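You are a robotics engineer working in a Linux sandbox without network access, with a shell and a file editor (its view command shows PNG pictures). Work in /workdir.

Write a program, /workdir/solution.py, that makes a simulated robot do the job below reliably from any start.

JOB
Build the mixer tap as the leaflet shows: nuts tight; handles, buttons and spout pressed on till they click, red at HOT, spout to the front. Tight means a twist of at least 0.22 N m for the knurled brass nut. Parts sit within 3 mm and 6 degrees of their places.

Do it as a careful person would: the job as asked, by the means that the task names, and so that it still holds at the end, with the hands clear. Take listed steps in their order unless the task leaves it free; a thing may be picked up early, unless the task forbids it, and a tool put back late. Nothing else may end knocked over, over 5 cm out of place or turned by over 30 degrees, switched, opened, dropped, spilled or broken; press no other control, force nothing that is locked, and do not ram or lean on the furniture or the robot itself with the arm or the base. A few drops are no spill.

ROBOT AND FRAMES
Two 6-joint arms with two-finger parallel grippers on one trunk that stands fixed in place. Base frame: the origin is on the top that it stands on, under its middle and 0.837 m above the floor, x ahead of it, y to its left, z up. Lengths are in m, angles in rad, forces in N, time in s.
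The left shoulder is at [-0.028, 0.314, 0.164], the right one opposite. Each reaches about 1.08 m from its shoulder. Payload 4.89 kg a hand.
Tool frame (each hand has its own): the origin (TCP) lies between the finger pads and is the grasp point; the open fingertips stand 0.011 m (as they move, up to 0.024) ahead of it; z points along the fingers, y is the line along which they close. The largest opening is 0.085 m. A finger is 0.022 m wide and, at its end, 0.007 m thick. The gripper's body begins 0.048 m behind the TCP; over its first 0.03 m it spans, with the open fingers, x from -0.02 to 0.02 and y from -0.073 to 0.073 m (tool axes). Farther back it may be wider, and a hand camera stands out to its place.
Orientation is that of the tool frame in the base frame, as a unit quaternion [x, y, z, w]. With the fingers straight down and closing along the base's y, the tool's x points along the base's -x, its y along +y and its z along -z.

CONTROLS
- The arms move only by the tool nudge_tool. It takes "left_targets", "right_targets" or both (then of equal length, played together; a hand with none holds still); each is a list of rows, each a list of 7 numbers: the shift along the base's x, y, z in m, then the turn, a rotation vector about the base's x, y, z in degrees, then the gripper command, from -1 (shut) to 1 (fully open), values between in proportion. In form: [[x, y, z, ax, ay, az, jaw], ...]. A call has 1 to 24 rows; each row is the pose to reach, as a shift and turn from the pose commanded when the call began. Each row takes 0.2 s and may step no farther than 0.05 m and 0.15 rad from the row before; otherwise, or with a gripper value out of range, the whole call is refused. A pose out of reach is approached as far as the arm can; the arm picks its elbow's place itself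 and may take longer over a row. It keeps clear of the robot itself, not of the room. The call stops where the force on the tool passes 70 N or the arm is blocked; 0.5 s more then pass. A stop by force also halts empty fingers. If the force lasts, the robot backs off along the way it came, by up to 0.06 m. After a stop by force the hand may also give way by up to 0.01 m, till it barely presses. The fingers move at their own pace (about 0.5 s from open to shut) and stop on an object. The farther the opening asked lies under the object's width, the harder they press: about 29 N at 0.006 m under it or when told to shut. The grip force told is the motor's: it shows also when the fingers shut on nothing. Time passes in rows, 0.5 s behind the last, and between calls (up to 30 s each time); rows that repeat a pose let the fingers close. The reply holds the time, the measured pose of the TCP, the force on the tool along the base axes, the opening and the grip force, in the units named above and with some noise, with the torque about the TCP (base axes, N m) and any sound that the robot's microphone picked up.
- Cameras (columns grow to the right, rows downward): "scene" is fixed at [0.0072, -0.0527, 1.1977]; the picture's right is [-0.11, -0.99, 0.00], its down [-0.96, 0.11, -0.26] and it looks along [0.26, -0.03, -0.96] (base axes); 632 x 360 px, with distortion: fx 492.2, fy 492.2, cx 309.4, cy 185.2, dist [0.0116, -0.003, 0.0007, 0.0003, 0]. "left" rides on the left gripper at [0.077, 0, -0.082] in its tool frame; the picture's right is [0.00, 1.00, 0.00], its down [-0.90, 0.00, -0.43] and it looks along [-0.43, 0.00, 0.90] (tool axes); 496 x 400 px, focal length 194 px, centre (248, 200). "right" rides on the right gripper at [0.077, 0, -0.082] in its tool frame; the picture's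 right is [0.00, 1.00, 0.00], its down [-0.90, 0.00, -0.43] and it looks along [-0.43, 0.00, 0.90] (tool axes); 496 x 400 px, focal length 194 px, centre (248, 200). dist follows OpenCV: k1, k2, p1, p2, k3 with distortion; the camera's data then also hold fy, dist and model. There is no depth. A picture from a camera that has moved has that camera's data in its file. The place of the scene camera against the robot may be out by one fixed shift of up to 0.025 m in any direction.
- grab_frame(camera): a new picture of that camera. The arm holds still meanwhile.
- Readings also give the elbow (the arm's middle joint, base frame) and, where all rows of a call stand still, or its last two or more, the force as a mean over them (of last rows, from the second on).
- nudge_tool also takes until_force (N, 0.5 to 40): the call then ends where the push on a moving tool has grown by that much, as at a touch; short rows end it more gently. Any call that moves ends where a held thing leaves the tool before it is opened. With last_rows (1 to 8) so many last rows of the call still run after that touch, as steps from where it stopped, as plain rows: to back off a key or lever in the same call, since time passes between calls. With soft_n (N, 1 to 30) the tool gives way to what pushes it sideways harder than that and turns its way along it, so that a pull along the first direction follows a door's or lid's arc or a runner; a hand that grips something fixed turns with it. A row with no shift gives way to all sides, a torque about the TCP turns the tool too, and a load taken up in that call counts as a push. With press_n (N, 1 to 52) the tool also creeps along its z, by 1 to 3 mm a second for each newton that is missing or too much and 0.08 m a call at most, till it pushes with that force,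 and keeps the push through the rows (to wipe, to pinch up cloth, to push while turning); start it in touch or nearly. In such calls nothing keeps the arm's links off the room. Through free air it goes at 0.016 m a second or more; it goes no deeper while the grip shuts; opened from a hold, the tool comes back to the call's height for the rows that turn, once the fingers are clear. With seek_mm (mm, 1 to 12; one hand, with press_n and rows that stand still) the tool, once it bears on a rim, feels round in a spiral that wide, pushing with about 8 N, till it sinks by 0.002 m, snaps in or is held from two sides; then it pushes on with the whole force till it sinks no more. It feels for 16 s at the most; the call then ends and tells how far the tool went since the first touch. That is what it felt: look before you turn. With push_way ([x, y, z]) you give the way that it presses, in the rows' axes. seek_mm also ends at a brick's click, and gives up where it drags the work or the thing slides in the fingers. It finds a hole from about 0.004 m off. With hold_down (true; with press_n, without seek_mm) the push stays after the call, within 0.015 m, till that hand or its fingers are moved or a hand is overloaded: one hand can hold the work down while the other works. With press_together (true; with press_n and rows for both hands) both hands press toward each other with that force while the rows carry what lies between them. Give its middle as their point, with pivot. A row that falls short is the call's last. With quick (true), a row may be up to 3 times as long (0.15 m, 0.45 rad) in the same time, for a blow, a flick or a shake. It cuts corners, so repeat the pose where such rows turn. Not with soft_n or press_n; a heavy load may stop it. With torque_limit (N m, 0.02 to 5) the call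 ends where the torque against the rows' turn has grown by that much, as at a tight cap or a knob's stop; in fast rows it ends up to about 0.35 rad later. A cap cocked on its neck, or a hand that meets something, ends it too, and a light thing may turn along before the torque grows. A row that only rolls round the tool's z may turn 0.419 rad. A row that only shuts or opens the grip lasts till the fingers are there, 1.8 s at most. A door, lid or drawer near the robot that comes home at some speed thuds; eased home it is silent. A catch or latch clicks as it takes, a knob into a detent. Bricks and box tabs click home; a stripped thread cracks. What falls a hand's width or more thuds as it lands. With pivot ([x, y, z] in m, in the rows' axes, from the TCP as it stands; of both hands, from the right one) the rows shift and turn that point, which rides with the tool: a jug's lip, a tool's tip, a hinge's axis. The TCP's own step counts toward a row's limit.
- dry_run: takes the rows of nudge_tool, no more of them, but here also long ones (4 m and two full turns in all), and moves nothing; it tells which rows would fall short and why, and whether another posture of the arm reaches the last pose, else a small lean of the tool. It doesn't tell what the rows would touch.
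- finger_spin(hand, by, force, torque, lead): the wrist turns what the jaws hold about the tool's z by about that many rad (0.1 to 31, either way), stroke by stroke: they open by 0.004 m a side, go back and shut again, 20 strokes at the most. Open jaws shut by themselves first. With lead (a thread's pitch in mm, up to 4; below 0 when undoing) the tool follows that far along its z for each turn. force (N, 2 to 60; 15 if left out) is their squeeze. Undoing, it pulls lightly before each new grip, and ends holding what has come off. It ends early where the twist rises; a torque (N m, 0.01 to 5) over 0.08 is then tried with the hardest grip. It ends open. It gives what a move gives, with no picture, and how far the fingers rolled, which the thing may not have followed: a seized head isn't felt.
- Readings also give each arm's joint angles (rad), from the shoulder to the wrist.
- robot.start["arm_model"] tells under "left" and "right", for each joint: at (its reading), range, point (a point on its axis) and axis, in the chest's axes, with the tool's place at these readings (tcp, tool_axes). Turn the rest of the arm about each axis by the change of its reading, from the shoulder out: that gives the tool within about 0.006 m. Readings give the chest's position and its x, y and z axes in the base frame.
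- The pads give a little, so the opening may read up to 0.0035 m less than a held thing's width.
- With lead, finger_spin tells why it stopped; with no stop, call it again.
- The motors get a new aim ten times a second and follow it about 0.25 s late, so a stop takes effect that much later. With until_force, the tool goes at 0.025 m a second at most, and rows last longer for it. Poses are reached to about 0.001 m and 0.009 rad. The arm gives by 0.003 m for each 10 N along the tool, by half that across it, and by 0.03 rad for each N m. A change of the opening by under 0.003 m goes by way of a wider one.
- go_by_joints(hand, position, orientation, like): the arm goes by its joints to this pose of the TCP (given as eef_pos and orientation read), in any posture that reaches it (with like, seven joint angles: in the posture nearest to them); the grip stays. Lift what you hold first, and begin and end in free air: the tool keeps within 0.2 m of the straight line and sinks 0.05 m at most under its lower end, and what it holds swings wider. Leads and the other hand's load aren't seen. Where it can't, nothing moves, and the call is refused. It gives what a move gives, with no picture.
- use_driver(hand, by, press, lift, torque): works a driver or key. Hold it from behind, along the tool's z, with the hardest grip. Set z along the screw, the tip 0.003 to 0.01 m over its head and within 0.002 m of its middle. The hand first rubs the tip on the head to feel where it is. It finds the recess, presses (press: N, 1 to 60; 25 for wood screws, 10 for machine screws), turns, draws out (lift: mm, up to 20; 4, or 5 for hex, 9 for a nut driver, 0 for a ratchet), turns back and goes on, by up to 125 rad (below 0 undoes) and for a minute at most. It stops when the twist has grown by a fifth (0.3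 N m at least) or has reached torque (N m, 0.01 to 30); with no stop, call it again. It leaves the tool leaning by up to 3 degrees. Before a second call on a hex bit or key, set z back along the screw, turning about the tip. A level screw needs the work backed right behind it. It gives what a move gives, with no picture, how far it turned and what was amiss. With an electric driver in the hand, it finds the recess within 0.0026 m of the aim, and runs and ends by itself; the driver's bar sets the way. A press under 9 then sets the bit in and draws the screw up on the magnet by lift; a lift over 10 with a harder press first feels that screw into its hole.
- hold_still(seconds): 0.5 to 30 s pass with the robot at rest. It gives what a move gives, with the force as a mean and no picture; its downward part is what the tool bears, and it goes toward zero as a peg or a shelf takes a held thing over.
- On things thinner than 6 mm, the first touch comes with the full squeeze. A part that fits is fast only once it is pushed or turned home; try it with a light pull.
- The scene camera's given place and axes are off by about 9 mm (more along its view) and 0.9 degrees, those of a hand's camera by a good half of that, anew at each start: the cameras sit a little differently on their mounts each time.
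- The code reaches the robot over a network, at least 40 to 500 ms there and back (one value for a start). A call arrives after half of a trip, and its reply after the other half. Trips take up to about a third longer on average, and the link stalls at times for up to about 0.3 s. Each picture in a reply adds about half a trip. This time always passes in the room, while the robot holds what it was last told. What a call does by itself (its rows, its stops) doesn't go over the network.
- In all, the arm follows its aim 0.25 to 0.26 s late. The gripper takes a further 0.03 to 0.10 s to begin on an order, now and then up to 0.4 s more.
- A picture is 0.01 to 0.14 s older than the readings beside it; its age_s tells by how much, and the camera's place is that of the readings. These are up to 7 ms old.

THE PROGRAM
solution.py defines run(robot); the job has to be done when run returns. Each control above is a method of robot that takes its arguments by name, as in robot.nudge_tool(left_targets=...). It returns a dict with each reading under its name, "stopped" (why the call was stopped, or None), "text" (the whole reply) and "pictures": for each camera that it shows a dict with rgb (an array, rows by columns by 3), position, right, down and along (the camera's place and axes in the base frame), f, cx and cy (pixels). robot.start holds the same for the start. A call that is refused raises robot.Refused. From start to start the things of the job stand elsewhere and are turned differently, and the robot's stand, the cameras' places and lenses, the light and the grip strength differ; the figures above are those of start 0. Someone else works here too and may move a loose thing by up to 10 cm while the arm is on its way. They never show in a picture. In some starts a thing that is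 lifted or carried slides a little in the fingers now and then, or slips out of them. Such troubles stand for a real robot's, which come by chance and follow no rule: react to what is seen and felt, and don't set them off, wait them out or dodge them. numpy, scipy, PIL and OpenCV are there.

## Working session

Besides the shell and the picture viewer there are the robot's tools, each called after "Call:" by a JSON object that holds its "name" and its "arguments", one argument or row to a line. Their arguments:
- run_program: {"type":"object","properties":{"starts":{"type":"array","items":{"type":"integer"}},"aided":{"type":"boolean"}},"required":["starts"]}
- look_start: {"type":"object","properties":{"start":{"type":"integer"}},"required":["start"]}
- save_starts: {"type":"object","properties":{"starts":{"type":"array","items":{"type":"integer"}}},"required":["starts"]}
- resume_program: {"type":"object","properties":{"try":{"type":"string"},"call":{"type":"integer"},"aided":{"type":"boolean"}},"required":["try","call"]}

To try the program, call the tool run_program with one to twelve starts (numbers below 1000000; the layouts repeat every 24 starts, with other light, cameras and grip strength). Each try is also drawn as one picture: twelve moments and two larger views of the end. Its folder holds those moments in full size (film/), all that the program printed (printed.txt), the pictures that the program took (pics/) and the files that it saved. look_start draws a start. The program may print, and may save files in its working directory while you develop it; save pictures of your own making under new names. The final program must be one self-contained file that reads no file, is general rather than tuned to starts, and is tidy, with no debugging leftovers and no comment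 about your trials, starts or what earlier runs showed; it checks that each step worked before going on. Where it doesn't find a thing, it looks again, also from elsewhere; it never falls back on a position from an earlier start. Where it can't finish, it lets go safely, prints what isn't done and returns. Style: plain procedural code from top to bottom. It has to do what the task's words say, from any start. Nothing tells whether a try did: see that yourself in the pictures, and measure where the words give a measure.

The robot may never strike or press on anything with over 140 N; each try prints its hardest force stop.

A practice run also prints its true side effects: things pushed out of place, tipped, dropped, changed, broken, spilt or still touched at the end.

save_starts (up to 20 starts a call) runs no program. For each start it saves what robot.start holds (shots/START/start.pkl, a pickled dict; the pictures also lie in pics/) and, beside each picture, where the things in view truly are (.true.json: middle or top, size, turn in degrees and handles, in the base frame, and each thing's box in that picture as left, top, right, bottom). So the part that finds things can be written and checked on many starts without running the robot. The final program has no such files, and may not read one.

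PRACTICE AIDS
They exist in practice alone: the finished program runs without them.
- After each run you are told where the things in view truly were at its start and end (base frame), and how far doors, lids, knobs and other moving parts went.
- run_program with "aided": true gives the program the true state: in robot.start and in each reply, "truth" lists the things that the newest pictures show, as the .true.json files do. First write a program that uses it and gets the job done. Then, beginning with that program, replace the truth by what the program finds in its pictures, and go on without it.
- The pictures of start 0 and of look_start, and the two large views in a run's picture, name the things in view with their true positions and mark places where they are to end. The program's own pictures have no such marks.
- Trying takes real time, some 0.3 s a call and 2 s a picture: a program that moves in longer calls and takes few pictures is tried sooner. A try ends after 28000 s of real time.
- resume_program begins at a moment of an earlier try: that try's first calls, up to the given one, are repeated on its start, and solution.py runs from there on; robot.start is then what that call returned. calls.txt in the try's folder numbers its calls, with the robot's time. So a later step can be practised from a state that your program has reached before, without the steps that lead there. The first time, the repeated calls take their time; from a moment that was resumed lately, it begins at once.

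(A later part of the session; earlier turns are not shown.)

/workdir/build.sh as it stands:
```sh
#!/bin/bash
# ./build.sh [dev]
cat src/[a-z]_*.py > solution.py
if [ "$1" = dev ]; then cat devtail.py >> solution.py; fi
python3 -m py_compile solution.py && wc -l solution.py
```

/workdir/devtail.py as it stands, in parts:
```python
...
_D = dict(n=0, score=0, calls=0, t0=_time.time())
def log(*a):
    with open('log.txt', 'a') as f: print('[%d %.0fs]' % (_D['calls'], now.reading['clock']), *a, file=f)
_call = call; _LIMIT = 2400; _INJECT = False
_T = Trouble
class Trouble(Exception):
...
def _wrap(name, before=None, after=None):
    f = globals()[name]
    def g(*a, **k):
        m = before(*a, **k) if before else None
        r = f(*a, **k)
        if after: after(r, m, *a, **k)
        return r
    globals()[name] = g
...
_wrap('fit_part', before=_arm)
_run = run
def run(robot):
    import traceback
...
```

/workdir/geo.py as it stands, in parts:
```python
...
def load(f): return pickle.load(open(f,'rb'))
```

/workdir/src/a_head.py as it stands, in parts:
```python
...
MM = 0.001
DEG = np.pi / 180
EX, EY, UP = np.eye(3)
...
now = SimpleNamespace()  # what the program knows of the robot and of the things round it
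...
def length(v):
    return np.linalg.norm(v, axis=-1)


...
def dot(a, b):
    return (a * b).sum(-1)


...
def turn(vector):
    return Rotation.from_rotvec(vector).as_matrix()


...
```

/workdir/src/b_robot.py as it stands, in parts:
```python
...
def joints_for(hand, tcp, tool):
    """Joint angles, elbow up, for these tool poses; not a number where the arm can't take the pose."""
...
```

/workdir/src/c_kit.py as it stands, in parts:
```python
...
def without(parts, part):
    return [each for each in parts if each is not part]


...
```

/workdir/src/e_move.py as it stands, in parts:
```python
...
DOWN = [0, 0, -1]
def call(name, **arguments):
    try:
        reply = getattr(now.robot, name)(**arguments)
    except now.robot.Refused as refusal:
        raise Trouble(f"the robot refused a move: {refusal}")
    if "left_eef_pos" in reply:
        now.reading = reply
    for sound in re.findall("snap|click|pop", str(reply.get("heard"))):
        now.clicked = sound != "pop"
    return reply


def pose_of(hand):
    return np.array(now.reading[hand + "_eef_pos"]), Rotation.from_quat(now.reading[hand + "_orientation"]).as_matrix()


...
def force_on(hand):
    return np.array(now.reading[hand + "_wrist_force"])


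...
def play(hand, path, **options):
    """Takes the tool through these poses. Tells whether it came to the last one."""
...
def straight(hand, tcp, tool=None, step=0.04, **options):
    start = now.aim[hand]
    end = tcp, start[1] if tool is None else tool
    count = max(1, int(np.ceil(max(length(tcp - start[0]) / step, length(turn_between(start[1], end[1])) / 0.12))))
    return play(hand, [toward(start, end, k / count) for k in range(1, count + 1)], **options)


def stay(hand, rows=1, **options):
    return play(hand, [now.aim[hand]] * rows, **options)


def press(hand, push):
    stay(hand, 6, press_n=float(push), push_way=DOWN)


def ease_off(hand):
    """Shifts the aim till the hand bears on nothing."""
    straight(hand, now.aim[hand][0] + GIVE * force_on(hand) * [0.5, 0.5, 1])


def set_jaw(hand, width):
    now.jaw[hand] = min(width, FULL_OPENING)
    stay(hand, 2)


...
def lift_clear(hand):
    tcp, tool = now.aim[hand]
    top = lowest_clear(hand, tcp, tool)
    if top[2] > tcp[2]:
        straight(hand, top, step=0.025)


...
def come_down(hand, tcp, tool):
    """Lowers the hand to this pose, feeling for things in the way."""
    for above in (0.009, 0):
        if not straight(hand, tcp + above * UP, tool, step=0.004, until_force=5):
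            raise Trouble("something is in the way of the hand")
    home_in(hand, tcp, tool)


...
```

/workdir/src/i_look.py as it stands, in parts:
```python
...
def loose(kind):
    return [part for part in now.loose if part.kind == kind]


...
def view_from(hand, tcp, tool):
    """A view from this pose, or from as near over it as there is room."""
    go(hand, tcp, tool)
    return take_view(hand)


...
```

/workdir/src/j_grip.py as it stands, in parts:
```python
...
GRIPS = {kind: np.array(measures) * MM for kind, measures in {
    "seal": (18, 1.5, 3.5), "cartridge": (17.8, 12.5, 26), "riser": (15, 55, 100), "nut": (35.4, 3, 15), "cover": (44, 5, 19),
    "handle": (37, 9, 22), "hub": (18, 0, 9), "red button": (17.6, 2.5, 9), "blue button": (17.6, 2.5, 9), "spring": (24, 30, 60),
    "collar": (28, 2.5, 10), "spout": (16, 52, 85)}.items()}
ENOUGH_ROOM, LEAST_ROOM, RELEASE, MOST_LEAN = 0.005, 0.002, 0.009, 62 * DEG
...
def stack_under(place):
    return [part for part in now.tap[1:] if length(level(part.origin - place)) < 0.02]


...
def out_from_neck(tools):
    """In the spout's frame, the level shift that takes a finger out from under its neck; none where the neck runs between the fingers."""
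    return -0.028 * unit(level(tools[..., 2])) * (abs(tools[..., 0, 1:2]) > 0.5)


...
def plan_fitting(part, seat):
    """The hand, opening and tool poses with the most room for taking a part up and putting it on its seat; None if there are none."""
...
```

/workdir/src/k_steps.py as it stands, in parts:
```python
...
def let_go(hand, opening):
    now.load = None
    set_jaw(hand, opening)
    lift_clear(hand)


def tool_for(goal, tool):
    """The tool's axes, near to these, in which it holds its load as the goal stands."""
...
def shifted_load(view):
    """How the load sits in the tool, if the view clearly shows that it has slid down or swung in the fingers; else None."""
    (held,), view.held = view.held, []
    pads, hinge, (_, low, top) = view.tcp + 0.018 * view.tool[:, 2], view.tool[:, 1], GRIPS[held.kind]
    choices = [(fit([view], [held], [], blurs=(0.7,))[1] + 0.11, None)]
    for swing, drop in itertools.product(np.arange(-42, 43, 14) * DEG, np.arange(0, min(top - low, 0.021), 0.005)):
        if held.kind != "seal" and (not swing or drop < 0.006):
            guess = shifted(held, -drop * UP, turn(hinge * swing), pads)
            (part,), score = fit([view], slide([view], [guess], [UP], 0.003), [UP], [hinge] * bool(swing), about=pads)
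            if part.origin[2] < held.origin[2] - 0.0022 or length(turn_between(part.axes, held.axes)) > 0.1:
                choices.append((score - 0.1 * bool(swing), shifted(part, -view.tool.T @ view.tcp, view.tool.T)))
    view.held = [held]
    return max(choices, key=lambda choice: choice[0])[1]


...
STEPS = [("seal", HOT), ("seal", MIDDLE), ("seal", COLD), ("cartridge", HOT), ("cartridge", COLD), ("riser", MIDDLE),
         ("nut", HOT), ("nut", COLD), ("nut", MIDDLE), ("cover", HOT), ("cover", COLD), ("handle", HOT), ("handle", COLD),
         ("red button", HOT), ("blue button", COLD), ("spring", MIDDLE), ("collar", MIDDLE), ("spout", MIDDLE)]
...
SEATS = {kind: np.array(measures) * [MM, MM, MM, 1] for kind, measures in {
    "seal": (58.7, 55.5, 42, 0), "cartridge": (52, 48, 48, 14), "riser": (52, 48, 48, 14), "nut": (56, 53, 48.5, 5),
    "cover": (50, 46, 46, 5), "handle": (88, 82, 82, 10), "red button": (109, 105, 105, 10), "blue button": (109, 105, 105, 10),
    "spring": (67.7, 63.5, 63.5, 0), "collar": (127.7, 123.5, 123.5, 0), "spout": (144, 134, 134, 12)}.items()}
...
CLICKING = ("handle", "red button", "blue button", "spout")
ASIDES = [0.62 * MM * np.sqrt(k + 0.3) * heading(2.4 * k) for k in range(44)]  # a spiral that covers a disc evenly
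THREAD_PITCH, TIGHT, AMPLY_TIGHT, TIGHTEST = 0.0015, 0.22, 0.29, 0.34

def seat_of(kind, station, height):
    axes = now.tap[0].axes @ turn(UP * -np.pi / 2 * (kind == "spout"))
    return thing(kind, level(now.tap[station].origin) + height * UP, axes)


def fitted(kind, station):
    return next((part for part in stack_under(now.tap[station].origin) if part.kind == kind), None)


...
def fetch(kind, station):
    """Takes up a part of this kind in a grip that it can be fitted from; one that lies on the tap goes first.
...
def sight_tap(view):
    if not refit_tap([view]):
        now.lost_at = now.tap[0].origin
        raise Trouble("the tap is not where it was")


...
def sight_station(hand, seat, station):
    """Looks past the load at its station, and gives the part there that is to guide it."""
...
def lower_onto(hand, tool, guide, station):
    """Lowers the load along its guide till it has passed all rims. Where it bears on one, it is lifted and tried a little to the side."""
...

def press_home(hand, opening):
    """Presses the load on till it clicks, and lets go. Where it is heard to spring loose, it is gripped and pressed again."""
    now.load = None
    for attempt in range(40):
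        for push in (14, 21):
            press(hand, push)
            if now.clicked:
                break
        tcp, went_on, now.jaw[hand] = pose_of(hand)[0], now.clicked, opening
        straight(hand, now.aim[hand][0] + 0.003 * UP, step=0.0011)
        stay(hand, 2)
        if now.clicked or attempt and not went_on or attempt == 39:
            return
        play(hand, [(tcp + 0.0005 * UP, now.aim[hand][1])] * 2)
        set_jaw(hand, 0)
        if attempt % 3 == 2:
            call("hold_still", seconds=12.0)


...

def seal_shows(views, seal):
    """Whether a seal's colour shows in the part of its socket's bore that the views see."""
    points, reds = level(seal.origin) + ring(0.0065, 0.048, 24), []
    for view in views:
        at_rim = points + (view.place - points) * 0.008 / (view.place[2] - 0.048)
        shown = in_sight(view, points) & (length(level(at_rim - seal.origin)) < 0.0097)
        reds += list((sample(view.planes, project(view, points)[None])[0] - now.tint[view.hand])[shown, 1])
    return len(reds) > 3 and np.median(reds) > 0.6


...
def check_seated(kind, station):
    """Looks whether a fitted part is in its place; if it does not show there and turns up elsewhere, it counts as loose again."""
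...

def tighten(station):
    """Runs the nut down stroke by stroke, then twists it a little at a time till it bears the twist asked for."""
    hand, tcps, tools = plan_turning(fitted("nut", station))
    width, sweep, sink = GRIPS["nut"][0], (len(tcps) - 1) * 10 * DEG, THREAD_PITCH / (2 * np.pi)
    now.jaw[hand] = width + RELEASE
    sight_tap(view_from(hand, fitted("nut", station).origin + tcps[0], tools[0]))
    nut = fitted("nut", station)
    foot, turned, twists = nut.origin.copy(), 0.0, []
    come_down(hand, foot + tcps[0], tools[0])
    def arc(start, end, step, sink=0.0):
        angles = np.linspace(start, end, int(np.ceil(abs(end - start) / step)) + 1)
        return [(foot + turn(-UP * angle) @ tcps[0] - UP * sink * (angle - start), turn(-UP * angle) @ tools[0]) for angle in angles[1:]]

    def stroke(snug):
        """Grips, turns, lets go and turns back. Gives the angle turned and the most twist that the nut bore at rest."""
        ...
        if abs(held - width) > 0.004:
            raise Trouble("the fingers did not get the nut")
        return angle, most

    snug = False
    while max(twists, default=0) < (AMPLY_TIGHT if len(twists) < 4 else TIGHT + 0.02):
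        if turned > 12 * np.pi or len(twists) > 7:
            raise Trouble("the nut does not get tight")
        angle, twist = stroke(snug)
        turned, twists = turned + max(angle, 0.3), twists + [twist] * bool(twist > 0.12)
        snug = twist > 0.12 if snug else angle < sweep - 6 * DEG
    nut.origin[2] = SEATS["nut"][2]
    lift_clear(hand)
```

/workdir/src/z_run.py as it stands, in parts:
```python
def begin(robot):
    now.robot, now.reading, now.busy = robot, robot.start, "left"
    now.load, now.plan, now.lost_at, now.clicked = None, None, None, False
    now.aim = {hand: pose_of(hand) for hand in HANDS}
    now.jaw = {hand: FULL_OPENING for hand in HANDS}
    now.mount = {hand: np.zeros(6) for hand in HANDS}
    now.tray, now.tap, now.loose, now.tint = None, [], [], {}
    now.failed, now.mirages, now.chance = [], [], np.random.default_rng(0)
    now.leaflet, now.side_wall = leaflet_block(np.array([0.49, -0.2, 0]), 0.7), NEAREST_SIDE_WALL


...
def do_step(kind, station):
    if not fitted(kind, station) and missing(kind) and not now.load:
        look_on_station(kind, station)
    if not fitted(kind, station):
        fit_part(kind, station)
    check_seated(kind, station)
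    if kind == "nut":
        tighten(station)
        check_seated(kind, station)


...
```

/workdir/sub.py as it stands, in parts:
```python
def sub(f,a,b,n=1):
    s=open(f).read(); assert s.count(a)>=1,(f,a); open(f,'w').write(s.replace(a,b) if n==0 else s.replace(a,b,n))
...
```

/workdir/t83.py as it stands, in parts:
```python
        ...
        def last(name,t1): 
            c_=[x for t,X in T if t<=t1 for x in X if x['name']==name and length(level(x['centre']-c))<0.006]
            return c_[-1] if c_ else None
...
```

```bash
cd /workdir; cat > p40.py <<'E'
from sub import *
sub('src/e_move.py','''        now.clicked = sound != "pop"
''','''        now.clicks, now.clicked = now.clicks + (-1 if sound == "pop" else 1), now.clicked or sound != "pop"
''')
sub('src/e_move.py','''def press(hand, push):
    stay(hand, 6, press_n=float(push), push_way=DOWN)
''','''def press(hand, push, pose=None):
    play(hand, [pose or now.aim[hand]] * 6, press_n=float(push), push_way=DOWN)
''')
sub('src/z_run.py','''    now.load, now.plan, now.lost_at, now.clicked = None, None, None, False
''','''    now.load, now.plan, now.lost_at = None, None, None
    now.clicked, now.clicks = False, 0  # whether a click was heard of late; the clicks less the pops
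''')
sub('src/k_steps.py','''        if held.kind != "seal" and (not swing or drop < 0.006):''','''        if held.kind not in ("seal", "spout") and (not swing or drop < 0.006):''')
s=open('src/k_steps.py').read()
a=s.index('def press_home('); b=s.index('def seal_shows(')
s=s[:a]+'''def press_home(hand, seat):
    """Presses the part between the fingers on till it clicks, and lets go; again where it is heard to spring loose. Tells whether it clicked.

    A loose spout sags forward on its pipe, so it is rocked back.
    """
    now.load, opening, went_on = None, GRIPS[seat.kind][0] + RELEASE, False
    press(hand, 14)
    tcp, tool = pose_of(hand)[0], now.aim[hand][1]
    for attempt in range(40):
        if attempt:
            play(hand, [(tcp + 0.0005 * UP, tool)] * 2)
            set_jaw(hand, 0)
            press(hand, 14)
        for push, rock in [(14, 1.5)] * 5 * (seat.kind == "spout") + [(21, 0)]:
            if not now.clicked:
                back = turn(-seat.axes[:, 1] * rock * DEG)
                press(hand, push, (seat.origin + back @ (now.aim[hand][0] - seat.origin), back @ now.aim[hand][1]))
        clicked, clicks, now.clicked, now.jaw[hand] = now.clicked, now.clicks, False, opening
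        straight(hand, now.aim[hand][0] + 0.003 * UP, step=0.0011)
        stay(hand, 2)
        went_on |= clicked
        if now.clicks >= clicks and (clicked or attempt):
            break
    if seat.kind == "spout":
        straight(hand, now.aim[hand][0] + seat.axes @ out_from_neck(seat.axes.T @ tool), step=0.005)
    lift_clear(hand)
    return went_on


def fit_part(kind, station):
    if not now.load:
        fetch(kind, station)
    hand = now.busy
    guide = sight_station(hand, seat_of(kind, station, SEATS[kind][1]), station)
    seat, now.clicked = seat_of(kind, station, SEATS[kind][1 if kind == "nut" else 2]), False
    lower_onto(hand, tool_for(seat, now.plan.last_tool), guide, station)
    if kind not in CLICKING:
        ease_off(hand)
    now.loose.append(seat)
    if kind not in CLICKING:
        let_go(hand, GRIPS[kind][0] + RELEASE)
    elif not press_home(hand, seat):
        raise Trouble(f"the {kind} does not click on")
    now.loose, now.tap = without(now.loose, seat), now.tap + [seat]


def press_sprung_parts():
    """While fewer parts are heard to be on than have been pressed on, grips and presses them again: the last one first, the buttons last."""
    pressed = [(kind, station) for kind, station in STEPS if kind in CLICKING and fitted(kind, station)]
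    for kind, station in 2 * sorted(pressed[::-1], key=lambda step: "button" in step[0]):
        if now.clicks < len(pressed) and (plan := plan_fitting(fitted(kind, station), fitted(kind, station))):
            now.jaw[plan.hand], now.clicked = plan.opening, False
            sight_tap(view_from(plan.hand, plan.tcp, plan.tool))
            come_down(plan.hand, plan.tcp + fitted(kind, station).origin - plan.part.origin, plan.tool)
            set_jaw(plan.hand, 0)
            press_home(plan.hand, fitted(kind, station))
    if now.clicks < len(pressed):
        raise Trouble("a part that has sprung loose does not click on again")


'''+s[b:]
a=s.index('def tighten(')
s=s[:a]+'''def centre_stem(hand):
    """With the open fingers round a loose nut: feels where its middle is, and pinches the part that stands in it to just there.

    A part that is clamped out of the middle strains the handle or spout on it till that springs off.
    """
    start, opening = now.aim[hand], now.jaw[hand]
    set_jaw(hand, 0)
    ease_off(hand)
    tcp, tool = pose_of(hand)
    middle = tcp + 0.012 * tool[:, 2]
    set_jaw(hand, opening)

    def in_line():
        return abs(dot(middle - pose_of(hand)[0], pose_of(hand)[1][:, 1])) < 0.0002

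    for _ in range(14):
        play(hand, [(tcp + 0.0155 * UP, tool)] * 2)
        if in_line():
            set_jaw(hand, 0)
            centred = in_line()
            set_jaw(hand, opening)
            if centred:
                break
    play(hand, [start] * 2)


'''+s[a:]
open('src/k_steps.py','w').write(s)
sub('src/k_steps.py','''        angle, twist = stroke(snug)
''','''        height = foot[2]
        angle, twist = stroke(snug)
        if height > HALF_DOWN >= foot[2]:
            for ends in itertools.permutations((0, min(sweep, np.pi / 2))):
                play(hand, arc(*ends, 7.6 * DEG))
                centre_stem(hand)
''')
sub('src/k_steps.py','THREAD_PITCH, TIGHT, AMPLY_TIGHT, TIGHTEST = 0.0015, 0.22, 0.29, 0.34','THREAD_PITCH, HALF_DOWN, TIGHT, AMPLY_TIGHT, TIGHTEST = 0.0015, 0.0505, 0.22, 0.29, 0.34')
sub('src/z_run.py','''        fit_part(kind, station)
    check_seated(kind, station)
''','''        fit_part(kind, station)
    press_sprung_parts()
    check_seated(kind, station)
''')
E
cat sub.py; python3 p40.py; grep -n "def view_from" -A14 src/*.py; grep -n "def refit_tap" -A22 src/*.py; cat flow.py | head -70; cat fake.py | head -60
```

```text
def sub(f,a,b,n=1):
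    s=open(f).read(); assert s.count(a)>=1,(f,a); open(f,'w').write(s.replace(a,b) if n==0 else s.replace(a,b,n))
def cut(f,a,b,new):
    s=open(f).read(); i=s.index(a); j=s.index(b,i+1) if b else len(s); open(f,'w').write(s[:i]+new+s[j:])
src/i_look.py:99:def view_from(hand, tcp, tool):
src/i_look.py-100-    """A view from this pose, or from as near over it as there is room."""
src/i_look.py-101-    go(hand, tcp, tool)
src/i_look.py-102-    return take_view(hand)
src/i_look.py-103-
src/i_look.py-104-
src/i_look.py-105-def views_from(hand, tcp, tool):
src/i_look.py-106-    """The view from this pose in a list, which is empty if the hand does not get there."""
src/i_look.py-107-    try:
src/i_look.py-108-        return [view_from(hand, tcp, tool)]
src/i_look.py-109-    except Trouble:
src/i_look.py-110-        lift_clear(now.busy)
src/i_look.py-111-        return []
src/i_look.py-112-
src/i_look.py-113-
src/i_look.py:19:def refit_tap(views):
src/i_look.py-20-    """Follows the tap where it has slid a little. Tells whether it is there."""
src/i_look.py-21-    tap = slide(views, now.tap, [EX, EY], 0.005)
src/i_look.py-22-    tap, score = fit(views, tap, [EX, EY], [UP], blurs=(2, 1, 0.7))
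src/i_look.py-23-    if score > 0.4:
src/i_look.py-24-        now.tap = tap
src/i_look.py-25-    return score > 0.4
src/i_look.py-26-
src/i_look.py-27-
src/i_look.py-28-def refit_tray(views):
src/i_look.py-29-    """Follows the tray, and what lies on it, where it has clearly slid. Tells whether it is there."""
src/i_look.py-30-    before = fit(views, [now.tray], [], blurs=(0.7,))[1]
src/i_look.py-31-    (tray,), score = fit(views, slide(views, [now.tray], [EX, EY], 0.008), [EX, EY], [UP], blurs=(3, 1.5, 1, 0.7))
src/i_look.py-32-    if score > max(before + 0.08, 0.3):
src/i_look.py-33-        now.loose = [moved_with([part], now.tray, tray)[0] if on_slab(now.tray, middle_of(part)) else part for part in now.loose]
src/i_look.py-34-        now.tray = tray
src/i_look.py-35-    return max(before, score) > 0.3
src/i_look.py-36-
src/i_look.py-37-
src/i_look.py-38-def take_stock(views, bar, place=None):
src/i_look.py-39-    """Measures anew the loose parts that the views show, all or those near a place, and takes in missing ones that are surer than the bar.
src/i_look.py-40-
src/i_look.py-41-    Away from the place the bar is higher. Gives the hunches: what looks like a missing part, but not surely enough.
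# whole flow on a kinematic stand-in with stubbed vision:  python3 flow.py "range(0,14)"
import sys,pickle,time,glob,os
G={}; exec(compile(open('solution.py').read(),'solution.py','exec'),G); globals().update({k:v for k,v in G.items() if k!='__name__'})
RUNS=sorted(glob.glob('runs/02[56]_*')); load=lambda f:pickle.load(open(f,'rb'))
class Fake:
    Refused=KeyboardInterrupt
    def __init__(s,start): s.r={k:v for k,v in start.items() if k not in('pictures','truth')}; s.start=dict(s.r); s.t=0; s.calls=0; s.turn=0; s.w=0
    def grab_frame(s,camera):
        tcp,tool=pose_of(camera); A=tool@np.array([[0,1,0],[-.9,0,-.43],[-.43,0,.9]]).T
        return dict(pictures={camera:dict(rgb=np.zeros((400,496,3),np.uint8),right=A[:,0],down=A[:,1],along=A[:,2],position=tcp+tool@[.077,0,-.082],f=193.5,cx=248,cy=200)})
    def hold_still(s,seconds): s.t+=seconds; s.calls+=1; return s.r
    def nudge_tool(s,**kw):
        h='left' if 'left_targets' in kw else 'right'; rows=np.array(kw[h+'_targets']); assert len(rows)<=24
        d=np.diff(np.vstack([np.zeros(7),rows]),axis=0); assert length(d[:,:3]).max()<=0.05 and length(d[:,3:6]).max()*DEG<=(0.45 if 'quick' in kw else 0.15),(length(d[:,:3]).max(),length(d[:,3:6]).max()*DEG)
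        s.r=dict(s.r); s.r['stopped']=None; s.r['heard']=None; s.r['text']=''; s.r[h+'_torque']=[0,0,0.3*(s.turn>1080)]; row=rows[-1].copy()
        if 'torque_limit' in kw:
            s.turn+=abs(row[5])
            if s.turn>1080: row=rows[0].copy(); s.r['stopped']='torque'; s.r[h+'_torque']=[0,0,kw['torque_limit']]
        p=np.array(s.r[h+'_eef_pos'])+row[:3]; R=turn(row[3:6]*DEG)@Rotation.from_quat(s.r[h+'_orientation']).as_matrix()
        if now.load and kw.get('until_force',9)<=3.5 and row[2]<0:
            f=p+R@now.load.origin; z=SEATS[now.load.kind][1] if stack_under(f) else float(ground_height(f))
            if f[2]<z: p[2]+=z-f[2]; s.r['stopped']='touch'; s.r['heard']='snap'
        q=joints_for(h,p,R); assert not np.isnan(q[0]),(p,R)
        s.r[h+'_eef_pos']=p; s.r[h+'_orientation']=Rotation.from_matrix(R).as_quat(); s.r[h+'_joint angles']=np.insert(q,2,0)
        w=(rows[-1,6]+1)/2*0.085; s.r[h+'_grip_width']=w if w>0.001 else s.w
        s.t+=0.7+(max(len(rows)*.2,length(rows[-1,:3])/0.025) if 'until_force' in kw else len(rows)*.2); s.calls+=1; s.r['clock']=s.t; return s.r
G['fit']=lambda v,p,*a,**k:(p,0.8); G['slide']=lambda v,p,*a,**k:p; G['sureness']=lambda *a:1.3; G['look_again']=lambda *a:None
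G['colour_match']=lambda *a:0.8; G['right_way_up']=lambda v,p,*a:(p,0.8)
G['pickle']=SimpleNamespace(dump=lambda *a:0); G['open']=lambda f,m:open(f'/tmp/flow{os.getpid()}.txt' if f=='log.txt' else '/dev/null',m)
_t,_n=G['take'],G['tighten']
def tk(p): F.w=GRIPS[hold_for(p.part)][0]; _t(p)
def tn(s): F.w=0.035; F.turn=0; _n(s)
G['shows_seated']=lambda *a:True; G['seal_shows']=lambda *a:True
G['take'],G['tighten']=tk,tn; G['_INJECT']=False
for i in eval(sys.argv[1]):
    X=load(f'cache/things{i}.pk'); n=int(RUNS[i].split('start')[1])%24; F=Fake(load(f'shots/{n}/start.pkl')); t0=time.time()
    def sv(*a):
        if now.tap: return
        G['look_over']('right'); G['look_over']('left'); now.leaflet=X[-1]; P=[thing(*x) for x in X[:-1]]; now.tray,now.tap,now.loose=P[0],P[1:5],P[5:]; now.side_wall=max(.55,now.tray.origin[1]+1)
    G['survey']=sv; lf=f'/tmp/flow{os.getpid()}.txt'; open(lf,'w'); G['run'](F); L=open(lf).read(); os.rename(lf,f'/tmp/flow_{i}.txt')
    print(i,n,'sim %d calls %d cpu %d'%(F.t,F.calls,time.time()-t0),len(now.tap)-4,[l[-70:] for l in L.split('\n') if 'TROUBLE' in l][:6],L[L.index('Traceback'):][-(500 if i<2 else 100):] if 'Traceback' in L else '',flush=True)
from dev import *
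class Fake:
    """kinematic stand-in"""
    def __init__(s,start):
        s.r={k:v for k,v in start.items() if k not in('pictures','truth')}; s.start=dict(s.r); s.t=0; s.calls=0; s.trace=[]
    def nudge_tool(s,**kw):
        h='left' if 'left_targets' in kw else 'right'; rows=np.array(kw[h+'_targets']); assert len(rows)<=24
        d=np.diff(np.vstack([np.zeros(7),rows]),axis=0); assert length(d[:,:3]).max()<=0.05 and length(d[:,3:6]).max()*DEG<=0.15,(length(d[:,:3]).max(),length(d[:,3:6]).max()*DEG)
        p=np.array(s.r[h+'_eef_pos'])+rows[-1,:3]; R=turn(rows[-1,3:6]*DEG)@Rotation.from_quat(s.r[h+'_orientation']).as_matrix()
        q=joints_for(h,p,R); assert not np.isnan(q[0]),(p,R)
        s.r=dict(s.r); s.r[h+'_eef_pos']=p; s.r[h+'_orientation']=Rotation.from_matrix(R).as_quat(); s.r[h+'_joint angles']=np.insert(q,2,0); s.r['stopped']=None
        s.r[h+'_grip_width']=max((rows[-1,6]+1)/2*0.085,now.held_width if now.load else 0)
        s.t+=0.5+(max(len(rows)*.2,length(rows[-1,:3])/0.025) if 'until_force' in kw else len(rows)*.2); s.calls+=1; s.r['clock']=s.t; return s.r
```

```bash
cd /workdir; cat > p41.py <<'E'
from sub import *
sub('devtail.py','_run = run\n','''_centre = centre_stem; _SHARE = 0.6
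def centre_stem(hand):
    if _D['centre']: log('centre_stem'); _centre(hand); log('centred')
def _pre(s): _D['centre'] = bool(_D['rng'].random() < _SHARE); log('CENTRE', _D['centre'])
_wrap('plan_turning', after=lambda r, m, n: _D.update(turning=r))
def _ecc(r, m, s):
    hand, tcps, tools = _D['turning']; foot = fitted('nut', s).origin; out = []; c = foot + 0.014 * UP
    come_down(hand, foot + tcps[0], tools[0])
    def feel():
        set_jaw(hand, 0); tcp, tool = pose_of(hand); o = []
        for k in (1, -1):
            play(hand, [(tcp + k * 0.0011 * tool[:, 1], tool)] * 3); p, R = pose_of(hand)
            o += [dot(p - c, R[:, 1]) / MM, dot(force_on(hand), R[:, 1])]
        play(hand, [(tcp, tool)]); set_jaw(hand, 0.0444); return o
    for a in (0, min((len(tcps) - 1) * 10, 90)):
        if a: play(hand, [(foot + turn(-UP * x * DEG) @ tcps[0], turn(-UP * x * DEG) @ tools[0]) for x in np.linspace(0, a, 13)[1:]])
        start = now.aim[hand]; n = feel(); play(hand, [(start[0] + 0.0155 * UP, start[1])] * 2); t = feel(); play(hand, [start] * 2)
        log('FEEL', s, a, 'nut', np.round(n, 2), 'stem', np.round(t, 2)); out.append((t[0] + t[2] - n[0] - n[2]) / 2)
    log('ECC', s, _D['centre'], np.round(out, 2), '%.2f' % length(np.array(out))); lift_clear(hand)
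_wrap('tighten', before=_pre, after=_ecc)
_run = run
''')
sub('devtail.py','_LIMIT = 2400','_LIMIT = 2150')
sub('flow.py',"s.r['heard']='snap'","s.r['heard']='snap' if now.load.kind in CLICKING and stack_under(f) else None; s.pop=now.load.kind=='spout'")
sub('flow.py',"        q=joints_for(h,p,R); assert","""        if getattr(s,'pop',0) and not now.load and row[2]>0.02: s.pop=0; s.r['heard']='pop'; s.left=14
        if 'press_n' in kw and kw['press_n']>20 and getattr(s,'left',0):
            s.left-=2
            if not s.left: s.r['heard']='snap'
        q=joints_for(h,p,R); assert""")
E
python3 p41.py; ./build.sh dev; (python3 flow.py "[0,2,4]" & python3 flow.py "[1,3,5]"; wait); grep -v "\. nudge\|view" /tmp/flow_0.txt | tail -22 | cut -c1-150
```

```text
2208 solution.py
The tap is built.
0 0 sim 1414 calls 775 cpu 36 18 [] 
The tap is built.
1 7 sim 1336 calls 749 cpu 50 18 [] 
The tap is built.
2 1 sim 1426 calls 773 cpu 36 18 [] 
The tap is built.
3 2 sim 1345 calls 738 cpu 40 18 [] 
The tap is built.
4 5 sim 1496 calls 826 cpu 40 18 [] 
The tap is built.
5 6 sim 1425 calls 780 cpu 34 18 [] 
[741 1230s] guide 0.00 riser top-socket [0. 0. 0.]  
[747 1244s] seated foot [  0.    0.  123.5] clicked False
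[752 1247s] PLACED collar 
[752 1247s] ===== spout 2
[752 1247s] plan spout right lean 0 [0. 0.] open 30 tilt 0 [ 442.5 -433.4   10. ] world -0 -0 seat
[755 1250s] closer [0. 0. 0.] 
[761 1261s] load [-0.  0. 76.] [-0.  0. -1.] w 16.0
[765 1267s] refit_load False [0. 0. 0.] turn [0. 0. 0.] 
[765 1267s] refit_tap 0.00 [0. 0. 0.] 0.00
[765 1267s] guide 0.00 riser top-socket [0. 0. 0.]  
[770 1277s] seated foot [  0.  -0. 134.] clicked True
[770 1277s] press_home
[778 1285s] refit_tap 0.00 [0. 0. 0.] 0.00
[782 1293s] press_home
[807 1331s] refit_tap 0.00 [0. 0. 0.] 0.00
[811 1339s] press_home
[825 1360s] refit_tap 0.00 [0. 0. 0.] 0.00
[829 1368s] press_home
[843 1386s] refit_tap 0.00 [0. 0. 0.] 0.00
[847 1395s] press_home
[854 1403s] PLACED spout 
[856 1414s] END
```

```bash
cd /workdir; mkdir -p old/src_040; cp src/* devtail.py old/src_040/
```

```text
(no output)
```

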